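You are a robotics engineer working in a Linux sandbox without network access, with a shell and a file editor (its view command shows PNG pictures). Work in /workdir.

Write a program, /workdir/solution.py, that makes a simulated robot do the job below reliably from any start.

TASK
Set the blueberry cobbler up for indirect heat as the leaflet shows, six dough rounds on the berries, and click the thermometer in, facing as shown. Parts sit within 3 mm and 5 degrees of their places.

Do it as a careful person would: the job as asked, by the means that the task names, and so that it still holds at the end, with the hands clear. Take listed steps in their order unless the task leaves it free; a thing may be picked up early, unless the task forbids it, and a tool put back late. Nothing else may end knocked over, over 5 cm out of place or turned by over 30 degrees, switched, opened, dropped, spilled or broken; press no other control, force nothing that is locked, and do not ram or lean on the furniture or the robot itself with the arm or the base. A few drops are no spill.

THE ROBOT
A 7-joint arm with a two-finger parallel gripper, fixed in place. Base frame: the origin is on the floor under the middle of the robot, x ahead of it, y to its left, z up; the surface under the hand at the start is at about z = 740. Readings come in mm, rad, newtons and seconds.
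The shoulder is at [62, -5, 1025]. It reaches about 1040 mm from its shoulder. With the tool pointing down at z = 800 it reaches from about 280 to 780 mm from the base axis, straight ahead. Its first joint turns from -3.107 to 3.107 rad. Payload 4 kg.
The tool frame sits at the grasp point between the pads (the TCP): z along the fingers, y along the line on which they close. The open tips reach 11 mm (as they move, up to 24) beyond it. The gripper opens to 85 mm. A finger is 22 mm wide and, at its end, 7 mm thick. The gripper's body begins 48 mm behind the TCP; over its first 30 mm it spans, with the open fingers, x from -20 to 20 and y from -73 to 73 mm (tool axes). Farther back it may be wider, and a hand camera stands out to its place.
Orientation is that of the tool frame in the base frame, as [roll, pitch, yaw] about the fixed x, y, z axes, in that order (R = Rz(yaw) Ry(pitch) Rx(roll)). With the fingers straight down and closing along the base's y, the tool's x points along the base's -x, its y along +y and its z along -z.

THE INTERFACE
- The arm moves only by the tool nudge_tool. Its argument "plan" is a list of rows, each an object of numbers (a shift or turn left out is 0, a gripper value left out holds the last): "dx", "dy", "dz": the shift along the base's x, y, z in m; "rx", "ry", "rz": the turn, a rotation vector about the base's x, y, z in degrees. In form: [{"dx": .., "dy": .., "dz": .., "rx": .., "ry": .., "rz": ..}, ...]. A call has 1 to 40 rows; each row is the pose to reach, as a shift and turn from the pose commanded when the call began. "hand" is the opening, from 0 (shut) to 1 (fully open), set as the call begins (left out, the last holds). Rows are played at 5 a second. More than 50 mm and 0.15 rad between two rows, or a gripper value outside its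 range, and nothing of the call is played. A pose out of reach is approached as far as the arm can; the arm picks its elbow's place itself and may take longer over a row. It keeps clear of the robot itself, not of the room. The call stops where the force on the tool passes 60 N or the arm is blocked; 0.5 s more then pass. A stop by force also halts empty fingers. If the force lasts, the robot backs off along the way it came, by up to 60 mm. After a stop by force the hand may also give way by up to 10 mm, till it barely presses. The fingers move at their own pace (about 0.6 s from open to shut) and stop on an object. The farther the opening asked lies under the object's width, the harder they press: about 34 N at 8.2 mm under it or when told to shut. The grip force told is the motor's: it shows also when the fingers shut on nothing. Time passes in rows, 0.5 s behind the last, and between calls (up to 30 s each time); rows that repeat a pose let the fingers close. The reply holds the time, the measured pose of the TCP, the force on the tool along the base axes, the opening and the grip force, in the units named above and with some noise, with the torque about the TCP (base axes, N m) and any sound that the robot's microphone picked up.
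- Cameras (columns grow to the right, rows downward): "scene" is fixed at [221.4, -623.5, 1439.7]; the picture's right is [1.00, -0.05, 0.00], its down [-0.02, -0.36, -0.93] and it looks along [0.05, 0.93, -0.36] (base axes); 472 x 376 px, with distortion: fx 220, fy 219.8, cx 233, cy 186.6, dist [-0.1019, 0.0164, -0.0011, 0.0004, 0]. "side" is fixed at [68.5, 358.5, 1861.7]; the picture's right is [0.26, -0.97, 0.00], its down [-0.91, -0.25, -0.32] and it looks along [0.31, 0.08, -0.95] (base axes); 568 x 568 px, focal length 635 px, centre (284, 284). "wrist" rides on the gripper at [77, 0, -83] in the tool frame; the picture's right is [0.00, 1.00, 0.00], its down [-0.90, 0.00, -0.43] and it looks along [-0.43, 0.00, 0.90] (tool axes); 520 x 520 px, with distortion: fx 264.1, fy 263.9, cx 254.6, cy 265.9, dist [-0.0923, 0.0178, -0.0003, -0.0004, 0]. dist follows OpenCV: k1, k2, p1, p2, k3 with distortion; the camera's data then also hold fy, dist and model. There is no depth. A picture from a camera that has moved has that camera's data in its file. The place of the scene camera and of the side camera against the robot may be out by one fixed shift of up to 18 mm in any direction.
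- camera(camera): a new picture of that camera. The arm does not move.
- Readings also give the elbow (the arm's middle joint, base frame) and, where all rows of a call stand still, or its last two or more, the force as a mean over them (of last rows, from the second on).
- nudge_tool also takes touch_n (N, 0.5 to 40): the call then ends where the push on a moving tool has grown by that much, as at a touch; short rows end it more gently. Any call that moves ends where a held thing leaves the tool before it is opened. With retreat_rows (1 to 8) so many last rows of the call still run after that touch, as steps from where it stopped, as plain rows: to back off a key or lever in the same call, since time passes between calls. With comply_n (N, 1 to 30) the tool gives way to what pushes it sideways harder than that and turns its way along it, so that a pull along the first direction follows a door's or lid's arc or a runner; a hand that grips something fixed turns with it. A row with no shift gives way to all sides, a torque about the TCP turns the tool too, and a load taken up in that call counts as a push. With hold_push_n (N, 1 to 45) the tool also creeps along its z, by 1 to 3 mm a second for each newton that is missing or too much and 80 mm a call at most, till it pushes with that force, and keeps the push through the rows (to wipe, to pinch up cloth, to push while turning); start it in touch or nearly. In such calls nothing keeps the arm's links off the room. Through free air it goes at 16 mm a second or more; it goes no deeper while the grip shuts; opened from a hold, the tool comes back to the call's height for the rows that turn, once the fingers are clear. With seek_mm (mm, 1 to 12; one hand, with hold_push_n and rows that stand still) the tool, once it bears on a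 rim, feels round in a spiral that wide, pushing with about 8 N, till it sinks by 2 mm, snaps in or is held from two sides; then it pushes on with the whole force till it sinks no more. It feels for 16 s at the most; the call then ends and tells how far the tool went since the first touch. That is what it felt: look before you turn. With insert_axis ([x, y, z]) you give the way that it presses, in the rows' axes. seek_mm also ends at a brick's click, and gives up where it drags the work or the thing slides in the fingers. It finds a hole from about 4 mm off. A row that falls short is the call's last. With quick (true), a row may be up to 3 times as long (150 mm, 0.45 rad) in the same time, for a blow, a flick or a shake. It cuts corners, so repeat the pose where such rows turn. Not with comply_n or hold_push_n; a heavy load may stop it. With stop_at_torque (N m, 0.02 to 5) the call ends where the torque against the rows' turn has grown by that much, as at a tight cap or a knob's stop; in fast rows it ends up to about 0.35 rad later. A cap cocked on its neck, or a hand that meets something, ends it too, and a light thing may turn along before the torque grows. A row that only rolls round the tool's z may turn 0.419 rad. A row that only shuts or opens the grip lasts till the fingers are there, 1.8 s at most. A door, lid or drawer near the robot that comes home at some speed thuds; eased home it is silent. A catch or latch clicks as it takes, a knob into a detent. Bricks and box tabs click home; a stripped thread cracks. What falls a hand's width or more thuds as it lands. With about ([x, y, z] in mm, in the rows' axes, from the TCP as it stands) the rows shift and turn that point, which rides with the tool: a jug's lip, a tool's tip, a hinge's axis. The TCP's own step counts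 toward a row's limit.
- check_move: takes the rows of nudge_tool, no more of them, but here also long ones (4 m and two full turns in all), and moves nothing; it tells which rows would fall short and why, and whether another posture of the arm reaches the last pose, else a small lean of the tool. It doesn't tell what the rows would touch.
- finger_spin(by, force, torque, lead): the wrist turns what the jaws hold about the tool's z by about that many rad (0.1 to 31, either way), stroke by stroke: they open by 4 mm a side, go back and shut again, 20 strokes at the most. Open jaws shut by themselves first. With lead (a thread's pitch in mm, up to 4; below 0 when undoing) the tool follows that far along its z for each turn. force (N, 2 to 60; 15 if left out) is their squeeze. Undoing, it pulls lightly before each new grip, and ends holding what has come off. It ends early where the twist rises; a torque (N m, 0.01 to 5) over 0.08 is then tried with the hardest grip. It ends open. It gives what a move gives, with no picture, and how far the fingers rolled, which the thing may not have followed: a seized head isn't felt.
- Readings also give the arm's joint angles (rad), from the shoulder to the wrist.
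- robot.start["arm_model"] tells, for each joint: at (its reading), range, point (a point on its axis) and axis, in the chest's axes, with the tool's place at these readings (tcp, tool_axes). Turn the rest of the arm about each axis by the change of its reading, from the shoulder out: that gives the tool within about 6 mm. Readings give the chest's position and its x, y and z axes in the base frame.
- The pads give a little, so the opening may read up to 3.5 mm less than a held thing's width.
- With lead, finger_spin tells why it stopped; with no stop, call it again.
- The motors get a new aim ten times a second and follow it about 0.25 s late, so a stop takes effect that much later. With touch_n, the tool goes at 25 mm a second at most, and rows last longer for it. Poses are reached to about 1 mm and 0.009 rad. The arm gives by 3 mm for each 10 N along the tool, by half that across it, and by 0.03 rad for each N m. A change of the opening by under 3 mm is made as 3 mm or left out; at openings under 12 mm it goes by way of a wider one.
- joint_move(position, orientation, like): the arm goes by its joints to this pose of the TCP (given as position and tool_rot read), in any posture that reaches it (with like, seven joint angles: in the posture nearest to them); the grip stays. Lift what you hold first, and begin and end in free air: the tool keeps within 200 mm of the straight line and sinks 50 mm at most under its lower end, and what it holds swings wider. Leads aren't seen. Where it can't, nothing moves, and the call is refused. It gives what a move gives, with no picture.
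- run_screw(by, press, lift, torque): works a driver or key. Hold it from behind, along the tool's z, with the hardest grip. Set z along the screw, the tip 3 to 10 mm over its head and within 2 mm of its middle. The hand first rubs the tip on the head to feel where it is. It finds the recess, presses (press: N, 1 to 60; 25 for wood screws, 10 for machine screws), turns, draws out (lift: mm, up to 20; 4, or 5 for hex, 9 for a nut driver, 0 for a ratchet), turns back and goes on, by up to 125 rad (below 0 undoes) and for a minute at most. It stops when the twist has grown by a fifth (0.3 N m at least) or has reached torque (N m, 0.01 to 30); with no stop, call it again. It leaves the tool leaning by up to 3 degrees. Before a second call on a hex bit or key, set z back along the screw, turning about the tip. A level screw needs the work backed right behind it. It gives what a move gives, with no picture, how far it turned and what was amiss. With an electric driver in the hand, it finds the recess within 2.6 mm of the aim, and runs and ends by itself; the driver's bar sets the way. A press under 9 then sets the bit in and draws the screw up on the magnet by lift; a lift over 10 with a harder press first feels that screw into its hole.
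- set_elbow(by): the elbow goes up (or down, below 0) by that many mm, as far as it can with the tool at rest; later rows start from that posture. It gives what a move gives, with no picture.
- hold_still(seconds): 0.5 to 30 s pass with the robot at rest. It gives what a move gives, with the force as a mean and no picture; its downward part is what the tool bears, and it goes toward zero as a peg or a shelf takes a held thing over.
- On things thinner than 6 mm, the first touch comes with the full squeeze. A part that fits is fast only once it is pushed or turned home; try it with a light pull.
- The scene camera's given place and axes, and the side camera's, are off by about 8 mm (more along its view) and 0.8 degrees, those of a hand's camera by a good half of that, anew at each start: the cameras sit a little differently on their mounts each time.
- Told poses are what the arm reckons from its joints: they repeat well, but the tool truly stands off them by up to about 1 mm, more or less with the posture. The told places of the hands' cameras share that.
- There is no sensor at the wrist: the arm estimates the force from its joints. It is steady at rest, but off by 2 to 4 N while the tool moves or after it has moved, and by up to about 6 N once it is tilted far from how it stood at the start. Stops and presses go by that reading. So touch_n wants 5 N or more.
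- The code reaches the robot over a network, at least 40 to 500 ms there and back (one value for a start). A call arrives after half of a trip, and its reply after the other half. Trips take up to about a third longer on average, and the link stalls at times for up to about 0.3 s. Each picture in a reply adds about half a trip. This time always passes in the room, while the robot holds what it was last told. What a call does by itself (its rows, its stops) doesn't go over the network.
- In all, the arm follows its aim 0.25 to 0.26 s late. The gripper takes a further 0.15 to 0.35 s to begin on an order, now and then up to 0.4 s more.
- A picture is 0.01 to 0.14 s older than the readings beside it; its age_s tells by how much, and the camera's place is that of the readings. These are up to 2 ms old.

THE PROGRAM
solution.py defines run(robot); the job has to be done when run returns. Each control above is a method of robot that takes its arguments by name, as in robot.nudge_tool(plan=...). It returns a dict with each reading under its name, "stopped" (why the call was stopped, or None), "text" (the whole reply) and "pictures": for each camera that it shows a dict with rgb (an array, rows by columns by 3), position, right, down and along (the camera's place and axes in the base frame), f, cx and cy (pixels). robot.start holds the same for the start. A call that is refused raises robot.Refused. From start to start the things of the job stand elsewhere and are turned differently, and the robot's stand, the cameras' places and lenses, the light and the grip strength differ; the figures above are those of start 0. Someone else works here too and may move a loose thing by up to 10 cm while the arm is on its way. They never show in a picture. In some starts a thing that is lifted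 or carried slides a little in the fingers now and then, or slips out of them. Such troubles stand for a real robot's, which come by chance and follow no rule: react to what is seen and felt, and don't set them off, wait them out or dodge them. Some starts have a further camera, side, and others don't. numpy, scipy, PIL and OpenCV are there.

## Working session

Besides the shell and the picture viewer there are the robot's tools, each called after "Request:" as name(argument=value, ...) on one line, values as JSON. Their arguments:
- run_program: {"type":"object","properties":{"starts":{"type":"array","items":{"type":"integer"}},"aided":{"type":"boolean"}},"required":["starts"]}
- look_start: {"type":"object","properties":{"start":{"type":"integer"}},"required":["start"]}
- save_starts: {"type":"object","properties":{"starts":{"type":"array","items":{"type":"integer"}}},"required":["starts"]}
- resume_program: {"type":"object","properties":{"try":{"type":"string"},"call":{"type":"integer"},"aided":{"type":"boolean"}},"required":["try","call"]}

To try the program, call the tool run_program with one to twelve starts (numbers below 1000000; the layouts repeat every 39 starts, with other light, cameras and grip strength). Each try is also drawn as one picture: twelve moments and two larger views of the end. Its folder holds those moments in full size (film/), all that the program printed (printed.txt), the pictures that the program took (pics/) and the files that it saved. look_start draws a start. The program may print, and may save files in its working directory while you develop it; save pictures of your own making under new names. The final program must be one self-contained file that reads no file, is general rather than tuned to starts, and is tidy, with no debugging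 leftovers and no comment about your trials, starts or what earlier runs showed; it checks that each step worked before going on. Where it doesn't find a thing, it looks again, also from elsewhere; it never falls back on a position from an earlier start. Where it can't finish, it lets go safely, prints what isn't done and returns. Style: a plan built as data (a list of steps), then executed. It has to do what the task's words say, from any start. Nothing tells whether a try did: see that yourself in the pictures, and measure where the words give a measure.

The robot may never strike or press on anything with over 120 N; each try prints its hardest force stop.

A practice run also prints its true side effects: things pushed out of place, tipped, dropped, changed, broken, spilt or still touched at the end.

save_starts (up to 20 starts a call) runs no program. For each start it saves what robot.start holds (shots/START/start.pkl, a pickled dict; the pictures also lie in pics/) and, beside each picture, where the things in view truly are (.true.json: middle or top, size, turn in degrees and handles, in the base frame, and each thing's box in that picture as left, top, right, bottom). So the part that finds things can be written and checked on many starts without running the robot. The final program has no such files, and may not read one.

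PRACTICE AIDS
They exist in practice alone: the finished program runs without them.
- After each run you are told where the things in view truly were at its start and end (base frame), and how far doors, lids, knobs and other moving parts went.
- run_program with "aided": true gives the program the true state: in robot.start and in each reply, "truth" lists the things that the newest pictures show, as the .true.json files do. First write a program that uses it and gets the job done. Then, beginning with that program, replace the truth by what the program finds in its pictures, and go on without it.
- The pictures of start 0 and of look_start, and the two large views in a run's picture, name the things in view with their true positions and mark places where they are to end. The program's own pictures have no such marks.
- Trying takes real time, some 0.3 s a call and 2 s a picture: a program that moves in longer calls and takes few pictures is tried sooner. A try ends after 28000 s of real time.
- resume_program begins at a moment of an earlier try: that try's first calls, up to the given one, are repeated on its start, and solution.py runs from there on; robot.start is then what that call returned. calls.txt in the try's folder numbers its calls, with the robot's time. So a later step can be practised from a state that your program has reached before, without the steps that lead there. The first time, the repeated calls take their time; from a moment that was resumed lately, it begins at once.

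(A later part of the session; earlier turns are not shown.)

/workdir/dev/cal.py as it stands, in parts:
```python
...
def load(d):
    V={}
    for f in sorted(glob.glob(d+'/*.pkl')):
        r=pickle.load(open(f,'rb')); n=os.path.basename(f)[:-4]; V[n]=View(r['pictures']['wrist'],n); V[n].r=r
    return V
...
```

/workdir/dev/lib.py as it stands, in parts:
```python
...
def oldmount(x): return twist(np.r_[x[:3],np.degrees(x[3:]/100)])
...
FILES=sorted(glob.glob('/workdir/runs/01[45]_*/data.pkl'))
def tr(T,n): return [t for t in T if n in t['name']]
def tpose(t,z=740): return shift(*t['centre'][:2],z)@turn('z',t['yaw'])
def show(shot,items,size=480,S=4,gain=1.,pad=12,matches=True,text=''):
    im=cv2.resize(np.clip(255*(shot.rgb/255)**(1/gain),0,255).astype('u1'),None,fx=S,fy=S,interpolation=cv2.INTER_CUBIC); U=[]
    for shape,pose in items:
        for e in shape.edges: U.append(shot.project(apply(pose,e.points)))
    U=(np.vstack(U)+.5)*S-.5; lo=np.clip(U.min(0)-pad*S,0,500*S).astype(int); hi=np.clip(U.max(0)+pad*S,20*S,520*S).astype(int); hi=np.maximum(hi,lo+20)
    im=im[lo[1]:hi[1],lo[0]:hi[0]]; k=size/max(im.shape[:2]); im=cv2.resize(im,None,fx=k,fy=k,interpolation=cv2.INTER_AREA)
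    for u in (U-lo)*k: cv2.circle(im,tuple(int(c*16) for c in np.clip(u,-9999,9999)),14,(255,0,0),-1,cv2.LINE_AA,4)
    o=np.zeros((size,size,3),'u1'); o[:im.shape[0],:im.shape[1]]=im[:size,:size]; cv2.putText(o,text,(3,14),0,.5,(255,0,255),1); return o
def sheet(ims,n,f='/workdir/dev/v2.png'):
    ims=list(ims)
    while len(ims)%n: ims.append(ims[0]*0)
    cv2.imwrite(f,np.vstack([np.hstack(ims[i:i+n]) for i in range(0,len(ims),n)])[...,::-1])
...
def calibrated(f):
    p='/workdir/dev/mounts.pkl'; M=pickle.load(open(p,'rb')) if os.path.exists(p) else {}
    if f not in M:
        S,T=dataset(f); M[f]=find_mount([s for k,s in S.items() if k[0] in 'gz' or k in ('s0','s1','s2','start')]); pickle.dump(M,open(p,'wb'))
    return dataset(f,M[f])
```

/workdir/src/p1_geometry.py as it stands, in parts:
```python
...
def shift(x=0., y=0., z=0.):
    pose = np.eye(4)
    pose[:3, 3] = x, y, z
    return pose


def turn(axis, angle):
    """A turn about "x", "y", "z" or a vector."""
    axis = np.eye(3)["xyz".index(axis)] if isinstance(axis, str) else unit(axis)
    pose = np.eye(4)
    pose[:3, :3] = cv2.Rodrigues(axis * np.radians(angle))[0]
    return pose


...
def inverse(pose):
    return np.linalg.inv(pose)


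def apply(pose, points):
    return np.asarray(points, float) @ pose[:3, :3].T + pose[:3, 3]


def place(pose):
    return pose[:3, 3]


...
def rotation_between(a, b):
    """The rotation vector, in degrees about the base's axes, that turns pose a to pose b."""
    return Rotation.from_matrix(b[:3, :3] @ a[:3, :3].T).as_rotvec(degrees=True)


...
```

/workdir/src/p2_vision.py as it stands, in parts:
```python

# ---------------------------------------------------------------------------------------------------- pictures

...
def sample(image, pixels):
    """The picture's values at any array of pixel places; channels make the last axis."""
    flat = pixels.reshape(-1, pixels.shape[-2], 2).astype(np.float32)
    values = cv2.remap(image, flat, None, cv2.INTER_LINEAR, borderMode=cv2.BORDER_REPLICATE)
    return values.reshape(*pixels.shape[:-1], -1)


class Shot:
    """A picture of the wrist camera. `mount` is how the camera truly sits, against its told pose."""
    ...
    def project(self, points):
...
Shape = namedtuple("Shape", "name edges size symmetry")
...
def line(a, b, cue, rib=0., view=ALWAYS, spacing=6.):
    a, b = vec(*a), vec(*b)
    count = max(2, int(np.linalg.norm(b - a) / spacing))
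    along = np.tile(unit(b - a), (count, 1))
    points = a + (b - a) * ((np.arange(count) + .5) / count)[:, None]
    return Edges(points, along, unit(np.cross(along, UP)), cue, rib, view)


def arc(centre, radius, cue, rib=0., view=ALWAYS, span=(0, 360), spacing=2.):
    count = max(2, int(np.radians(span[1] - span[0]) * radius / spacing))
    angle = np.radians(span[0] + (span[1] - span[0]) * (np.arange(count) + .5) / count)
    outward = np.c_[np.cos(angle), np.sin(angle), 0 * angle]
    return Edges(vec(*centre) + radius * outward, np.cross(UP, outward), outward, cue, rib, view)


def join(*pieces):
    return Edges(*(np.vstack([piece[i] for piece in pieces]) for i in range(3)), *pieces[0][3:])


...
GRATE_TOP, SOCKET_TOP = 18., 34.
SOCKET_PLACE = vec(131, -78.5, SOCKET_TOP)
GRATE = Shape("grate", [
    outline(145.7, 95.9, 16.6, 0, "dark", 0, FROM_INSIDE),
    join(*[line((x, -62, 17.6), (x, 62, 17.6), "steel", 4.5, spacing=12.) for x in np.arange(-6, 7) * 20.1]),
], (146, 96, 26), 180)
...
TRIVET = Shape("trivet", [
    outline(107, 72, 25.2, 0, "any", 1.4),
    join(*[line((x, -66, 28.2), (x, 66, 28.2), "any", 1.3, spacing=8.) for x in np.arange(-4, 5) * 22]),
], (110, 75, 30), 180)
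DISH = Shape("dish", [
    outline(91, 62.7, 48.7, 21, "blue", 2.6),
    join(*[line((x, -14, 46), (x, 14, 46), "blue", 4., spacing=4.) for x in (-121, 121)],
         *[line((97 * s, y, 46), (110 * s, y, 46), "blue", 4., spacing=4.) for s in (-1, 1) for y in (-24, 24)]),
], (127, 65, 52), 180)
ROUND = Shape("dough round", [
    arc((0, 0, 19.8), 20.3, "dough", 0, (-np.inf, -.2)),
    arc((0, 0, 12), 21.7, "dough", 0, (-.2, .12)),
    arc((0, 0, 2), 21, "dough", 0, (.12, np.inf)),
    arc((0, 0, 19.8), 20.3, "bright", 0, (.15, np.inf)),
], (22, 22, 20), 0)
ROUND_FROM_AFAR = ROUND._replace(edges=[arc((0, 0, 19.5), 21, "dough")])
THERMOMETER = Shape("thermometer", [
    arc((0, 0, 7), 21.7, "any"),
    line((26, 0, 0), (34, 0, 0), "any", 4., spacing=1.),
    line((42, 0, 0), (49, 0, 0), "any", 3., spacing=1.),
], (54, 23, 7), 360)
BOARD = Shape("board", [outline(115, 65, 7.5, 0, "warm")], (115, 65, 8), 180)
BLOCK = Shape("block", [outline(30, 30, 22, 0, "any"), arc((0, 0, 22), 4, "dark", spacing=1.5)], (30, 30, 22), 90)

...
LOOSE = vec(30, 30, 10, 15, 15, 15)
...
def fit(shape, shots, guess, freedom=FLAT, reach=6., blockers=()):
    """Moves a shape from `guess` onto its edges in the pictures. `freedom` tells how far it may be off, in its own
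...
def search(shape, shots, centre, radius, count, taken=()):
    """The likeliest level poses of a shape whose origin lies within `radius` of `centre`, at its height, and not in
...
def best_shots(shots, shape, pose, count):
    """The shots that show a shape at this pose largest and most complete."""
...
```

```bash
cd /workdir/dev; cat > t13.py <<'EOF'
from lib import *
ims=[]
for f in FILES:
    S,T=calibrated(f)
    t=tr(T,'thermo')[0]; g=shift(*t['centre'])@turn('z',t['yaw']+90)@shift(-15.5)
    print(f[-16:-9],t)
    ims.append(show(S['thermo'],[(THERMOMETER._replace(edges=[arc((0,0,7),22,'any',spacing=30)]),g)],380,pad=45,text=str(t['tilt'])))
sheet(ims,4)
import json
for i in range(39):
    for c in ('side','scene','wrist'):
        p=f'/workdir/shots/{i}/pics/000_{c}.true.json'
        if os.path.exists(p):
            L=[t for t in json.load(open(p))['things'] if 'thermo' in t['name']]
            if L: print(i,L[0]['centre'],L[0]['yaw'],L[0]['tilt'],L[0]['foot_top_z']); break
EOF
python3 t13.py
```

```text
_start0 {'name': 'grate thermometer', 'centre': [289.0, 696.0, 748.0], 'size': [46.0, 16.0, 77.0], 'yaw': -92.0, 'tilt': 91, 'foot_top_z': [739.0, 756.0]}
_start3 {'name': 'grate thermometer', 'centre': [841.0, -329.0, 767.0], 'size': [46.0, 16.0, 77.0], 'yaw': 105.0, 'tilt': 125, 'foot_top_z': [735.0, 798.0]}
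start40 {'name': 'grate thermometer', 'centre': [393.0, 570.0, 752.0], 'size': [46.0, 16.0, 77.0], 'yaw': 6.0, 'tilt': 80, 'foot_top_z': [737.0, 767.0]}
start41 {'name': 'grate thermometer', 'centre': [288.0, 808.0, 748.0], 'size': [46.0, 16.0, 77.0], 'yaw': 145.0, 'tilt': 91, 'foot_top_z': [739.0, 756.0]}
start43 {'name': 'grate thermometer', 'centre': [456.0, 552.0, 748.0], 'size': [46.0, 16.0, 77.0], 'yaw': -92.0, 'tilt': 91, 'foot_top_z': [739.0, 756.0]}
start44 {'name': 'grate thermometer', 'centre': [217.0, 558.0, 748.0], 'size': [46.0, 16.0, 77.0], 'yaw': 39.0, 'tilt': 91, 'foot_top_z': [739.0, 756.0]}
start45 {'name': 'grate thermometer', 'centre': [766.0, 267.0, 748.0], 'size': [46.0, 16.0, 77.0], 'yaw': 38.0, 'tilt': 91, 'foot_top_z': [739.0, 756.0]}
start47 {'name': 'grate thermometer', 'centre': [381.0, 551.0, 753.0], 'size': [46.0, 16.0, 77.0], 'yaw': -175.0, 'tilt': 99, 'foot_top_z': [738.0, 767.0]}
start48 {'name': 'grate thermometer', 'centre': [503.0, 732.0, 748.0], 'size': [46.0, 16.0, 77.0], 'yaw': -19.0, 'tilt': 91, 'foot_top_z': [739.0, 756.0]}
start49 {'name': 'grate thermometer', 'centre': [242.0, 679.0, 747.0], 'size': [46.0, 16.0, 77.0], 'yaw': 81.0, 'tilt': 90, 'foot_top_z': [739.0, 755.0]}
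start50 {'name': 'grate thermometer', 'centre': [794.0, -185.0, 748.0], 'size': [46.0, 16.0, 77.0], 'yaw': -78.0, 'tilt': 91, 'foot_top_z': [739.0, 756.0]}
start52 {'name': 'grate thermometer', 'centre': [876.0, -224.0, 748.0], 'size': [46.0, 16.0, 77.0], 'yaw': -117.0, 'tilt': 91, 'foot_top_z': [739.0, 756.0]}
0 [289.0, 696.0, 748.0] -92.0 91 [739.0, 756.0]
1 [393.0, 570.0, 752.0] 6.0 80 [737.0, 767.0]
2 [288.0, 808.0, 748.0] 145.0 91 [739.0, 756.0]
3 [841.0, -329.0, 767.0] 105.0 125 [735.0, 798.0]
4 [456.0, 552.0, 748.0] -92.0 91 [739.0, 756.0]
5 [217.0, 558.0, 748.0] 39.0 91 [739.0, 756.0]
6 [766.0, 267.0, 748.0] 38.0 91 [739.0, 756.0]
7 [573.0, -197.0, 748.0] -174.0 91 [739.0, 756.0]
8 [381.0, 551.0, 753.0] -175.0 99 [738.0, 767.0]
9 [503.0, 732.0, 748.0] -19.0 91 [739.0, 756.0]
10 [242.0, 680.0, 747.0] 81.0 90 [739.0, 755.0]
11 [794.0, -185.0, 748.0] -78.0 91 [739.0, 756.0]
12 [262.0, 744.0, 748.0] 151.0 91 [739.0, 756.0]
13 [876.0, -224.0, 748.0] -117.0 91 [739.0, 756.0]
14 [773.0, -206.0, 748.0] -56.0 91 [739.0, 756.0]
15 [608.0, -242.0, 748.0] 155.0 91 [739.0, 756.0]
16 [844.0, 354.0, 748.0] -126.0 91 [739.0, 756.0]
17 [590.0, -191.0, 752.0] -77.0 81 [737.0, 766.0]
18 [350.0, 675.0, 748.0] 66.0 91 [739.0, 756.0]
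19 [337.0, 696.0, 748.0] 5.0 91 [739.0, 756.0]
20 [485.0, 524.0, 748.0] -83.0 91 [739.0, 756.0]
21 [826.0, 371.0, 748.0] 114.0 91 [739.0, 756.0]
22 [231.0, 540.0, 755.0] 160.0 90 [747.0, 763.0]
23 [352.0, 572.0, 756.0] -170.0 91 [747.0, 764.0]
24 [758.0, -172.0, 748.0] -99.0 91 [739.0, 756.0]
25 [738.0, -155.0, 747.0] -22.0 90 [739.0, 755.0]
26 [886.0, -229.0, 748.0] 139.0 91 [739.0, 756.0]
27 [322.0, 449.0, 756.0] 34.0 91 [747.0, 764.0]
28 [902.0, -266.0, 748.0] -46.0 91 [739.0, 756.0]
29 [295.0, 635.0, 753.0] 161.0 99 [739.0, 767.0]
30 [890.0, -233.0, 748.0] -92.0 91 [739.0, 756.0]
31 [398.0, -281.0, 756.0] 136.0 91 [747.0, 764.0]
32 [795.0, -204.0, 748.0] 35.0 91 [739.0, 756.0]
33 [324.0, 563.0, 754.0] 151.0 101 [737.0, 772.0]
34 [357.0, 818.0, 748.0] 80.0 91 [739.0, 756.0]
35 [238.0, 422.0, 756.0] 36.0 91 [747.0, 764.0]
36 [892.0, -244.0, 748.0] -39.0 91 [739.0, 756.0]
37 [831.0, -274.0, 748.0] -140.0 91 [739.0, 756.0]
38 [332.0, 565.0, 755.0] 31.0 90 [747.0, 763.0]
```

View /workdir/dev/v2.png

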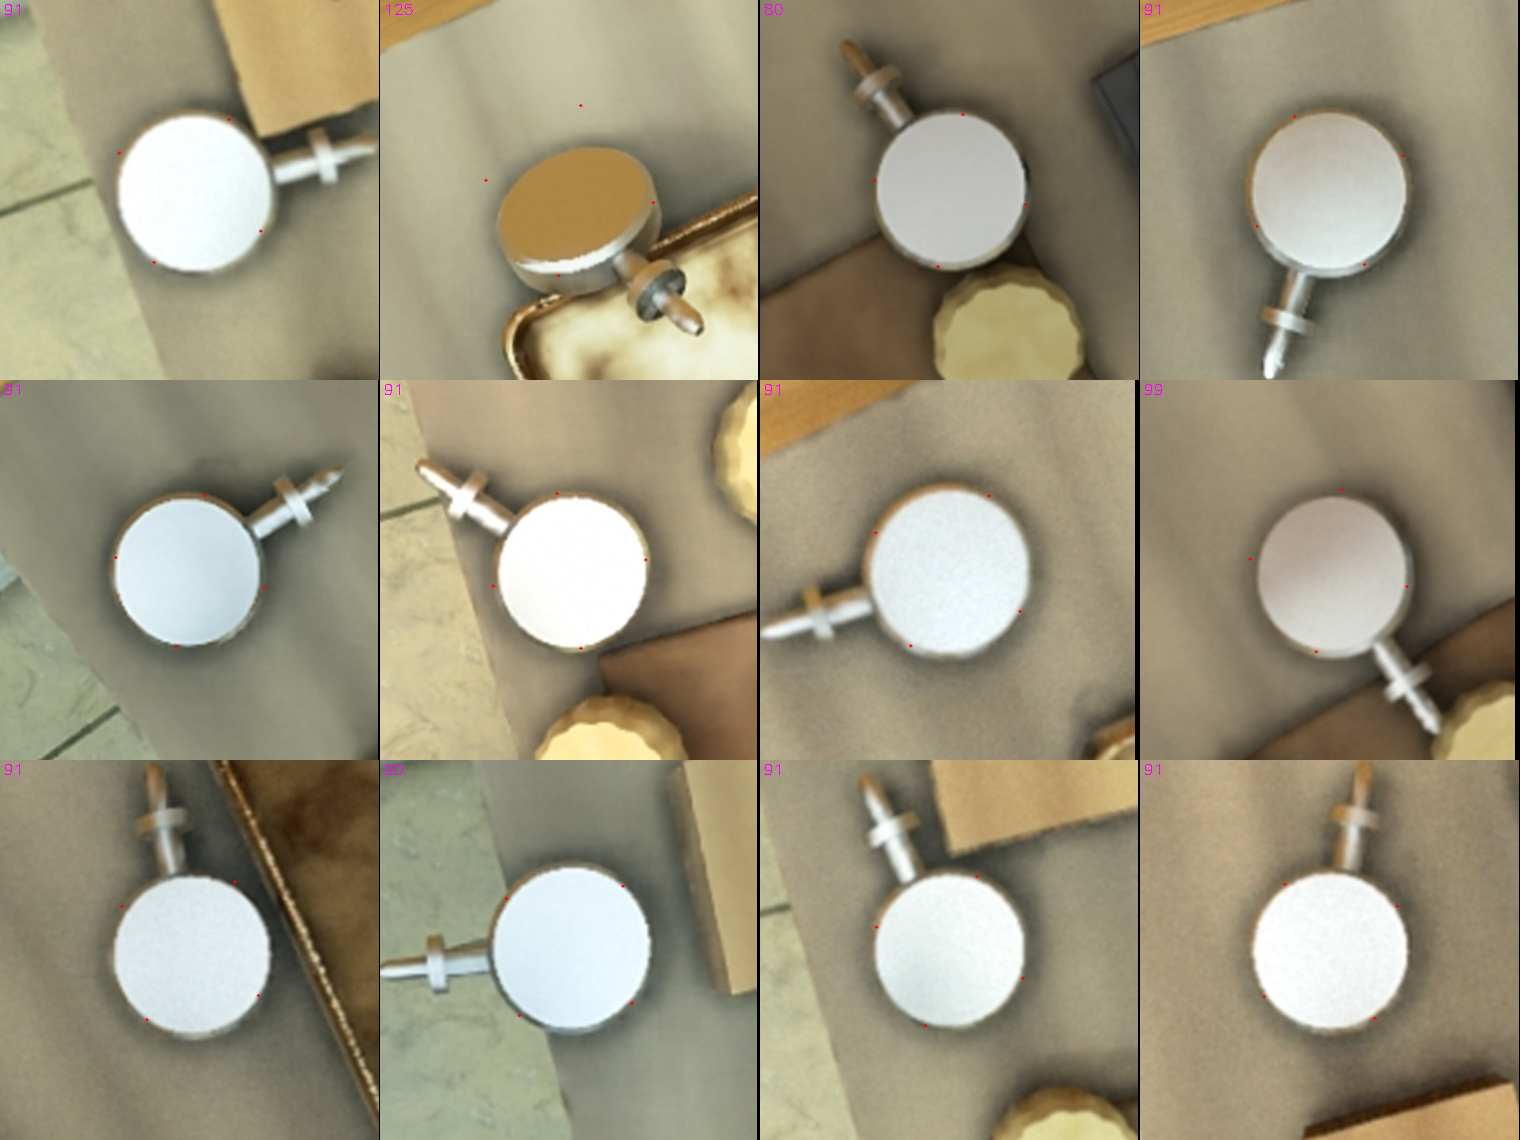

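```bash
cd /workdir/dev; ls ../runs/013_start15 ../runs/008_start7 ../runs/015_start40; head -30 ../runs/015_start40/calls.txt | cut -c1-200; python3 - <<'EOF'
import re
p='/workdir/src/p2_vision.py'; s=open(p).read()
s=s.replace('vec(131, -78.5, SOCKET_TOP)','vec(131, -78, SOCKET_TOP)')
a=s.index('ROUND = Shape'); b=s.index('BOARD = Shape')
s=s[:a]+'''ROUND = Shape("dough round", [
    arc((0, 0, 19.8), 20.7, "dough", 0, (-np.inf, -.2)),
    arc((0, 0, 12), 22, "dough", 0, (-.2, .12)),
    arc((0, 0, 2.8), 21.1, "dough", 0, (.12, np.inf)),
    arc((0, 0, 20.1), 20, "bright", 0, (.15, np.inf)),
], (22, 22, 20), 0)
ROUND_FROM_AFAR = ROUND._replace(edges=[arc((0, 0, 19.5), 21, "dough")])
THERMOMETER = Shape("thermometer", [
    arc((0, 0, 7), 21.5, "any"),
    line((26, 0, 0), (34, 0, 0), "any", 4., spacing=.7),
    line((42, 0, 0), (49, 0, 0), "any", 3., spacing=.7),
    line((37.5, -7, 1), (37.5, 7, 1), "any", 2., spacing=1.),
], (54, 23, 7), 360)
'''+s[b:]
open(p,'w').write(s)
EOF
cat > t14.py <<'EOF'
from lib import *
def moved(shape,pose):
    return shape._replace(edges=[e._replace(points=apply(pose,e.points),along=e.along@pose[:3,:3].T,outward=e.outward@pose[:3,:3].T) for e in shape.edges])
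ims=[]
for f in FILES:
    S,T=calibrated(f); G=tpose(tr(T,'baking')[0]); out=f[-16:-9]
    V=[s for k,s in S.items() if k[0] in 'gz' or k in ('s0','s1','s2','start')]
    taken=[(G,GRATE.size)]+[(tpose(tr(T,n)[0]),s.size) for n,s in (('dish',DISH),('trivet',TRIVET))]+[(tpose(t),(20,20)) for t in tr(T,'round')]
    t=tr(T,'thermo')[0]; g=shift(*t['centre'])@turn('z',t['yaw']+90)@turn('y',90-t['tilt'])@shift(-15.5)
    t0=time.time(); R=[]
    for lie in (shift(z=9),shift(z=18)@turn('y',-35)):
        for p in search(moved(THERMOMETER,lie),V,place(G),560,4,taken):
            p=p@lie; r=fit(THERMOMETER,best_shots(V,THERMOMETER,p,3),p,LOOSE,4.); R.append(r)
    print(out,' '.join('[%3.0f %3.0f s%.2f]'%(*gap(r.pose,g),r.support) for r in R),round(time.time()-t0,1))
    r=max(R,key=lambda r:r.support); r=fit(THERMOMETER,[S['thermo']]+best_shots(V,THERMOMETER,r.pose,1),r.pose,LOOSE,4.); d=inverse(g)@r.pose
    print('    ',place(d),rotation_between(np.eye(4),d),r.support)
    ims.append(show(S['thermo'],[(THERMOMETER,r.pose)],300,pad=10))
sheet(ims,6)
EOF
python3 t14.py
```

```text
../runs/008_start7:
calls.txt
dish_0_30_0.pkl
dish_0_30_0.png
film
film.png
pics
printed.txt
shield_0_3_0.pkl
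shield_0_3_0.png
shield_20_3_0.pkl
shield_20_3_0.png
shield_35_3_0.pkl
shield_35_3_0.png
solution.py

../runs/013_start15:
calls.txt
f.pkl
f.png
film
film.png
g.pkl
g.png
pics
printed.txt
solution.py
u3.pkl
u3.png
u4.pkl
u4.png
u5.pkl
u5.png
u6.pkl
u6.png
u7.pkl
u7.png

../runs/015_start40:
calls.txt
data.pkl
film
film.png
pics
printed.txt
solution.py
1 6.0 s joint_move
2 6.4 s camera
3 8.5 s joint_move
4 8.9 s camera
5 11.0 s joint_move
6 11.4 s camera
7 18.3 s joint_move
8 18.7 s camera
9 22.2 s joint_move
10 22.6 s camera
11 29.2 s joint_move
12 29.6 s camera
13 32.9 s joint_move
14 33.4 s camera
15 38.0 s joint_move
16 38.5 s camera
17 45.1 s joint_move
18 45.5 s camera
19 48.4 s joint_move
20 48.9 s camera
21 52.1 s joint_move
22 52.5 s camera
23 54.8 s joint_move
24 55.2 s camera
25 58.5 s joint_move
26 58.9 s camera
27 62.5 s joint_move
28 62.9 s camera
29 65.7 s joint_move
30 66.2 s camera
_start0 [  2   7 s0.93] [420  87 s0.62] [ 53  90 s0.39] [ 73  91 s0.47] [421  35 s0.65] [ 29  40 s0.44] [156  94 s0.61] [300  38 s0.41] 4.3
     [ 0.96 -0.63 -1.48] [ 7.37 -2.47 -0.4 ] 0.9611680142827546
_start3 [659 173 s0.57] [938  38 s0.75] [647  41 s0.58] [924 157 s0.74] [902  14 s0.49] [639  96 s0.37] [893  26 s0.39] [626  96 s0.23] 4.1
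     [ 756.42 -132.15 -542.01] [-11.44  36.76  -0.18] 0.7352941176470589
start40 [  1  87 s0.68] [711 180 s0.45] [642  81 s0.60] [657 177 s0.59] [734 115 s0.60] [691 154 s0.35] [698 149 s0.33] [ 11 170 s0.47] 4.4
     [ 0.33 -0.8  -1.44] [-8.81 -4.36 82.4 ] 0.7174108199601428
start41 [  1   6 s0.81] [895 137 s0.78] [848 108 s0.67] [857  44 s0.51] [ 16  36 s0.41] [872 122 s0.43] [907  37 s0.35] [639  73 s0.37] 4.4
     [-0.01  0.07 -0.94] [-1.68 11.28 -0.43] 0.8304302856393457
start43 [  1  10 s0.95] [979 171 s0.33] [969 112 s0.55] [855  88 s0.54] [970 180 s0.36] [949  83 s0.34] [790 170 s0.22] [937 108 s0.50] 4.7
     [-0.81  0.42 -2.23] [ 4.86 -3.15  0.13] 0.946078431372549
start44 [  1 149 s0.77] [724 165 s0.37] [766  70 s0.59] [540 113 s0.59] [863  40 s0.57] [542  33 s0.75] [854  38 s0.57] [523 162 s0.60] 4.7
     [-1.78 -0.55 -3.31] [  4.53   6.72 147.85] 0.7802581963797705
start45 [  1   8 s0.85] [896 161 s0.60] [748  78 s0.62] [721 151 s0.54] [ 13  36 s0.52] [961 118 s0.42] [800  50 s0.40] [702 154 s0.37] 4.6
     [-0.06  0.23 -1.  ] [-3.92 -0.56 -0.12] 0.9362745098039216
start47 [  2  21 s0.75] [353  58 s0.59] [340 141 s0.54] [359 175 s0.45] [ 13  28 s0.45] [705 102 s0.32] [377  42 s0.54] [356 154 s0.37] 4.6
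     [ 0.75  0.09 -3.19] [ -3.19   6.49 -19.32] 0.7114302464913712
start48 [  2  11 s0.80] [582 167 s0.62] [138  29 s0.43] [ 80 167 s0.53] [  2  26 s0.71] [565 179 s0.58] [896  60 s0.28] [ 65  97 s0.48] 4.4
     [-0.59  0.22 -1.9 ] [ 6.11 -6.94 10.61] 0.9010616367610659
start49 [  4   9 s0.90] [629  16 s0.43] [ 16   9 s0.50] [378  10 s0.50] [  5  36 s0.59] [815  70 s0.43] [625  37 s0.40] [769  35 s0.42] 4.6
     [-0.26 -0.52 -1.62] [-0.12 -4.72  3.02] 0.9516129032258065
start50 [  3   8 s0.96] [579 140 s0.59] [791  88 s0.74] [821 146 s0.70] [  3  19 s0.88] [743  79 s0.46] [774  84 s0.55] [657 135 s0.42] 4.5
     [0.9  0.01 0.35] [-0.58 -8.09  0.28] 0.9607843137254902
start52 [  4 157 s0.67] [282 158 s0.61] [748  47 s0.71] [806 133 s0.57] [  5  31 s0.67] [738  46 s0.54] [751 162 s0.51] [850 156 s0.70] 4.6
     [  56.93 -746.35   -0.35] [-10.89   5.07 -45.62] 0.7228007212804964
```

View /workdir/dev/v2.png

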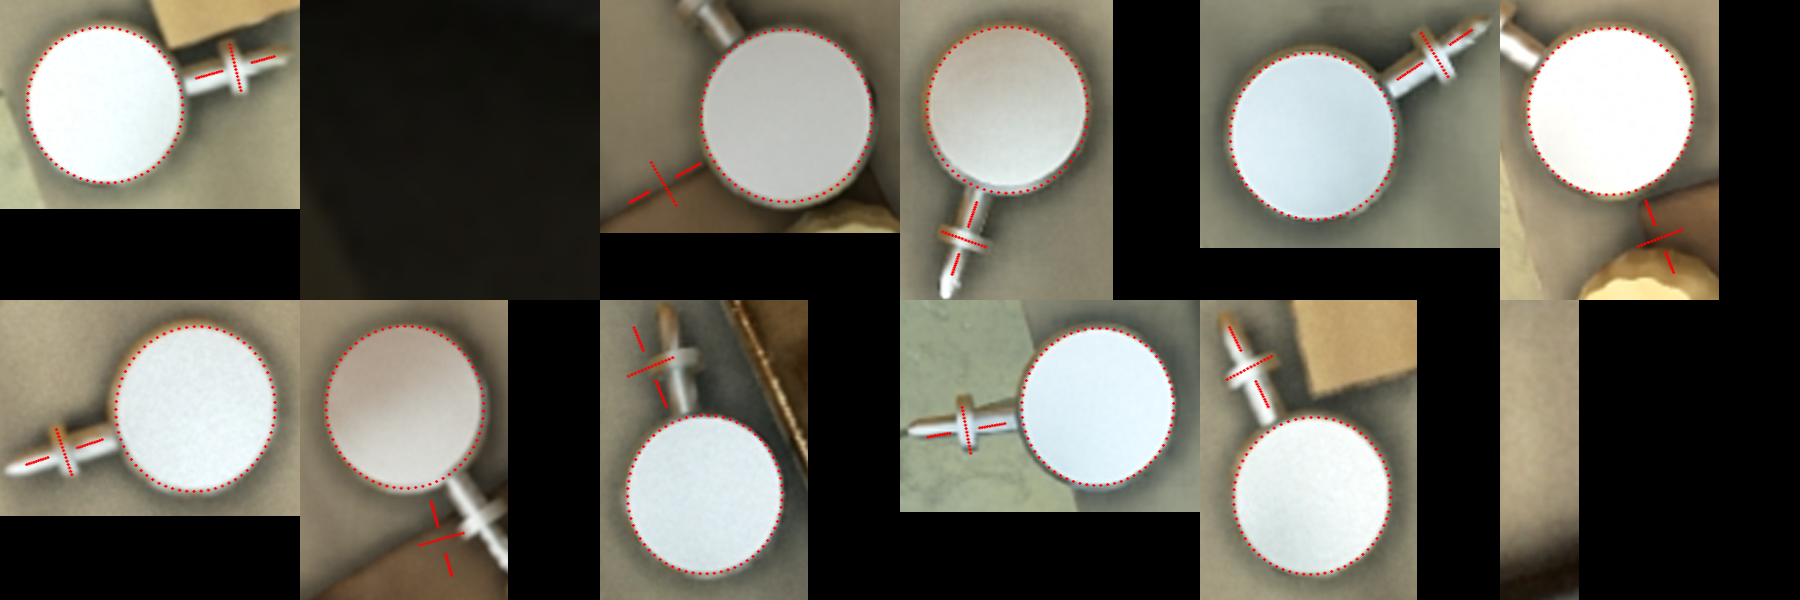

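```bash
cd /workdir/dev; ls ../runs/012_start15 ../runs/011_start15 | tr '\n' ' '; sed -n '/^def run/,$p' ../runs/013_start15/solution.py; cat > t15.py <<'EOF'
from lib import *
ims=[]
for f in (FILES[1],FILES[2],FILES[5],FILES[11]):
    S,T=calibrated(f); t=tr(T,'thermo')[0]; g=shift(*t['centre'])@turn('z',t['yaw']+90)@turn('y',90-t['tilt'])@shift(-15.5)
    for s in best_shots(S.values(),THERMOMETER,g,6): ims.append(show(s,[(THERMOMETER._replace(edges=[arc((0,0,7),22,'any',spacing=60)]),g)],250,pad=28,text=[k for k in S if S[k] is s][0]))
for f in sorted(glob.glob('/workdir/runs/012_start15/*.png')+glob.glob('/workdir/runs/013_start15/u*.png')):
    if 'film' in f: continue
    im=cv2.imread(f)[...,::-1]
    if im.shape[0]!=520: continue
    im=cv2.resize(im[130:480,85:435],(250,250),interpolation=cv2.INTER_AREA).copy(); cv2.putText(im,f[14:17]+f[-7:-4],(3,14),0,.5,(255,0,255),1); ims.append(im)
sheet(ims,6)
EOF
python3 t15.py
```

```text
../runs/011_start15: calls.txt f.pkl f.png film film.png g.pkl g.png pics printed.txt solution.py t0.pkl t0.png t1.pkl t1.png t2.pkl t2.png t3.pkl t3.png t4.pkl t4.png t5.pkl t5.png t6.pkl t6.png t7.pkl t7.png  ../runs/012_start15: calls.txt film film.png pics printed.txt solution.py u0.pkl u0.png u1.pkl u1.png u2.pkl u2.png def run(robot):
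    a=Arm(robot); a.quiet=1
    K=A([318.3,-372.9,774])
    a.go(a.p-a.R[:,2]*50); a.cam('u3'); a.go(a.p+[0,0,70])
    R3=frame(-102,0); p3=A([319,-373,842-16+tip(14)])
    a.swing(p3+[0,0,70],R3,hand=34/85); a.go(p3+[0,0,40]); a.cam('u4'); a.go(p3,step=15,hold=1); a.cam('u5'); a.grip(0,7); still(a); a.cam('u6'); print(get(a,'thermo'))
    a.go(p3,frame(2,0),hold=2); print(a.r['wrist_force'],get(a,'thermo')); a.cam('u7')
    for z in range(-1,-16,-1):
        r=a.go(p3+[0,0,z],step=3,hold=2); print('IN',z,(a.mp-p3).round(1),r['wrist_force'],r['opening'],snd(r))
        if r['wrist_force'][2]>45 or 'click' in r['text']: print(r['text']); break
    print(get(a,'thermo'))
    for z in (2,4,6,8):
        r=a.go(a.p+[0,0,2],step=2,hold=2); print('UP',(a.mp-p3).round(1),r['wrist_force'],snd(r))
        if r['wrist_force'][2]<-3: break
    a.grip(34); a.go(a.p+[0,0,90]); print(get(a,'thermo'))
    for az,nm in ((-88,'f'),(-60,'g')):
        v=view(K+[0,0,40],az,30,140,800); a.swing(v[0]+[0,0,60],v[1],hand=1.); a.go(*v); a.cam(nm); a.go(a.p+[0,0,60])
```

View /workdir/dev/v2.png

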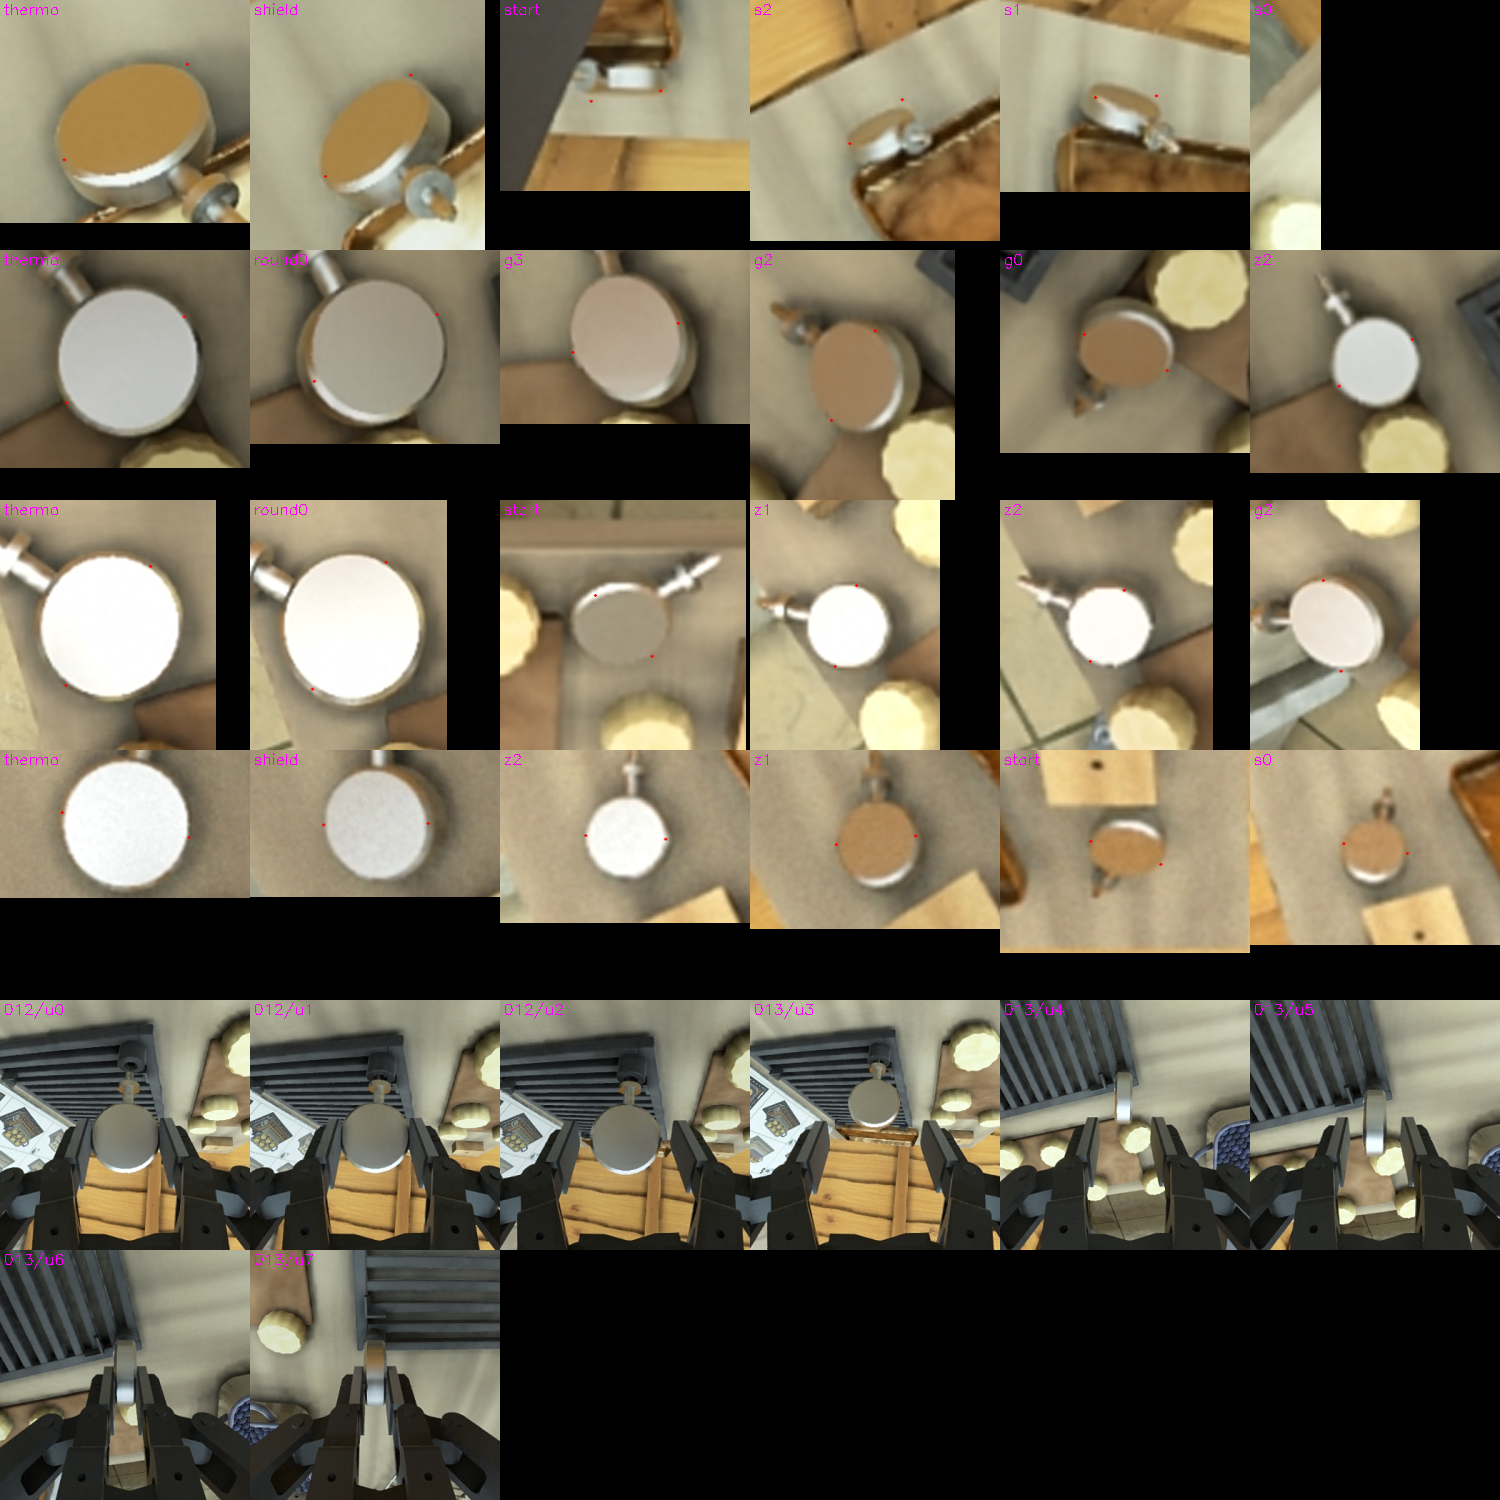

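```bash
cd /workdir/dev; cat > t16.py <<'EOF'
from lib import *
def ortho(s,pose,a,b,k):
    X,Y=np.meshgrid(np.arange(-a,a,1/k),np.arange(b,-b,-1/k)); u=s.project(apply(pose,np.stack([X,Y,0*X],-1))); return sample(s.rgb,u)
acc=[];ims=[]
for f in FILES:
    S,T=calibrated(f); t=tr(T,'thermo')[0]
    if t['tilt'] not in (90,91): continue
    g=shift(*t['centre'][:2],747.5)@turn('z',t['yaw']+90)@shift(-15.5)
    r=fit(THERMOMETER,[S['thermo']],g,FLAT,3.); acc.append(ortho(S['thermo'],r.pose@shift(16),45,27,12))
def grid(im):
    im=np.clip(im,0,255).astype('u1')
    for x in range(-25,61,5): cv2.line(im,(int((x+29)*12),0),(int((x+29)*12),im.shape[0]),(255,0,0) if x%10==0 else (0,0,255),1); cv2.putText(im,str(x),(int((x+29)*12),14),0,.45,(255,0,255),1)
    for y in (-8,-4,0,4,8): im[int((27-y)*12),::5]=0,255,0
    return im
ims.append(grid(np.mean(acc,0)))
d=pickle.load(open('/workdir/runs/013_start15/f.pkl','rb')); print(d.keys(),[t for t in d['truth'] if 'thermo' in t['name']])
x=np.array([-2.04,2.88,4.19,-0.03,-0.14,0.74]); s=Shot(d['pictures']['wrist'],85,oldmount(x)); t=[t for t in d['truth'] if 'thermo' in t['name']][0]
P=shift(318.3,-372.9,740+73)@turn('z',t['yaw']+90)@turn('y',90); print(s.eye,inverse(P)@np.r_[s.eye,1])
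ims.append(grid(ortho(s,P@shift(16),45,27,12)))
sheet(ims,1)
EOF
python3 t16.py
```

```text
dict_keys(['stopped', 'text', 'taken', 'truth', 'pictures', 'arm']) [{'name': 'grate thermometer', 'centre': [318.0, -373.0, 798.0], 'size': [46.0, 16.0, 77.0], 'yaw': -178.0, 'tilt': 0, 'foot_top_z': [759.0, 836.0]}]
[ 313.3  -256.55  885.99] [ -72.99   -0.93 -116.45    1.  ]
```

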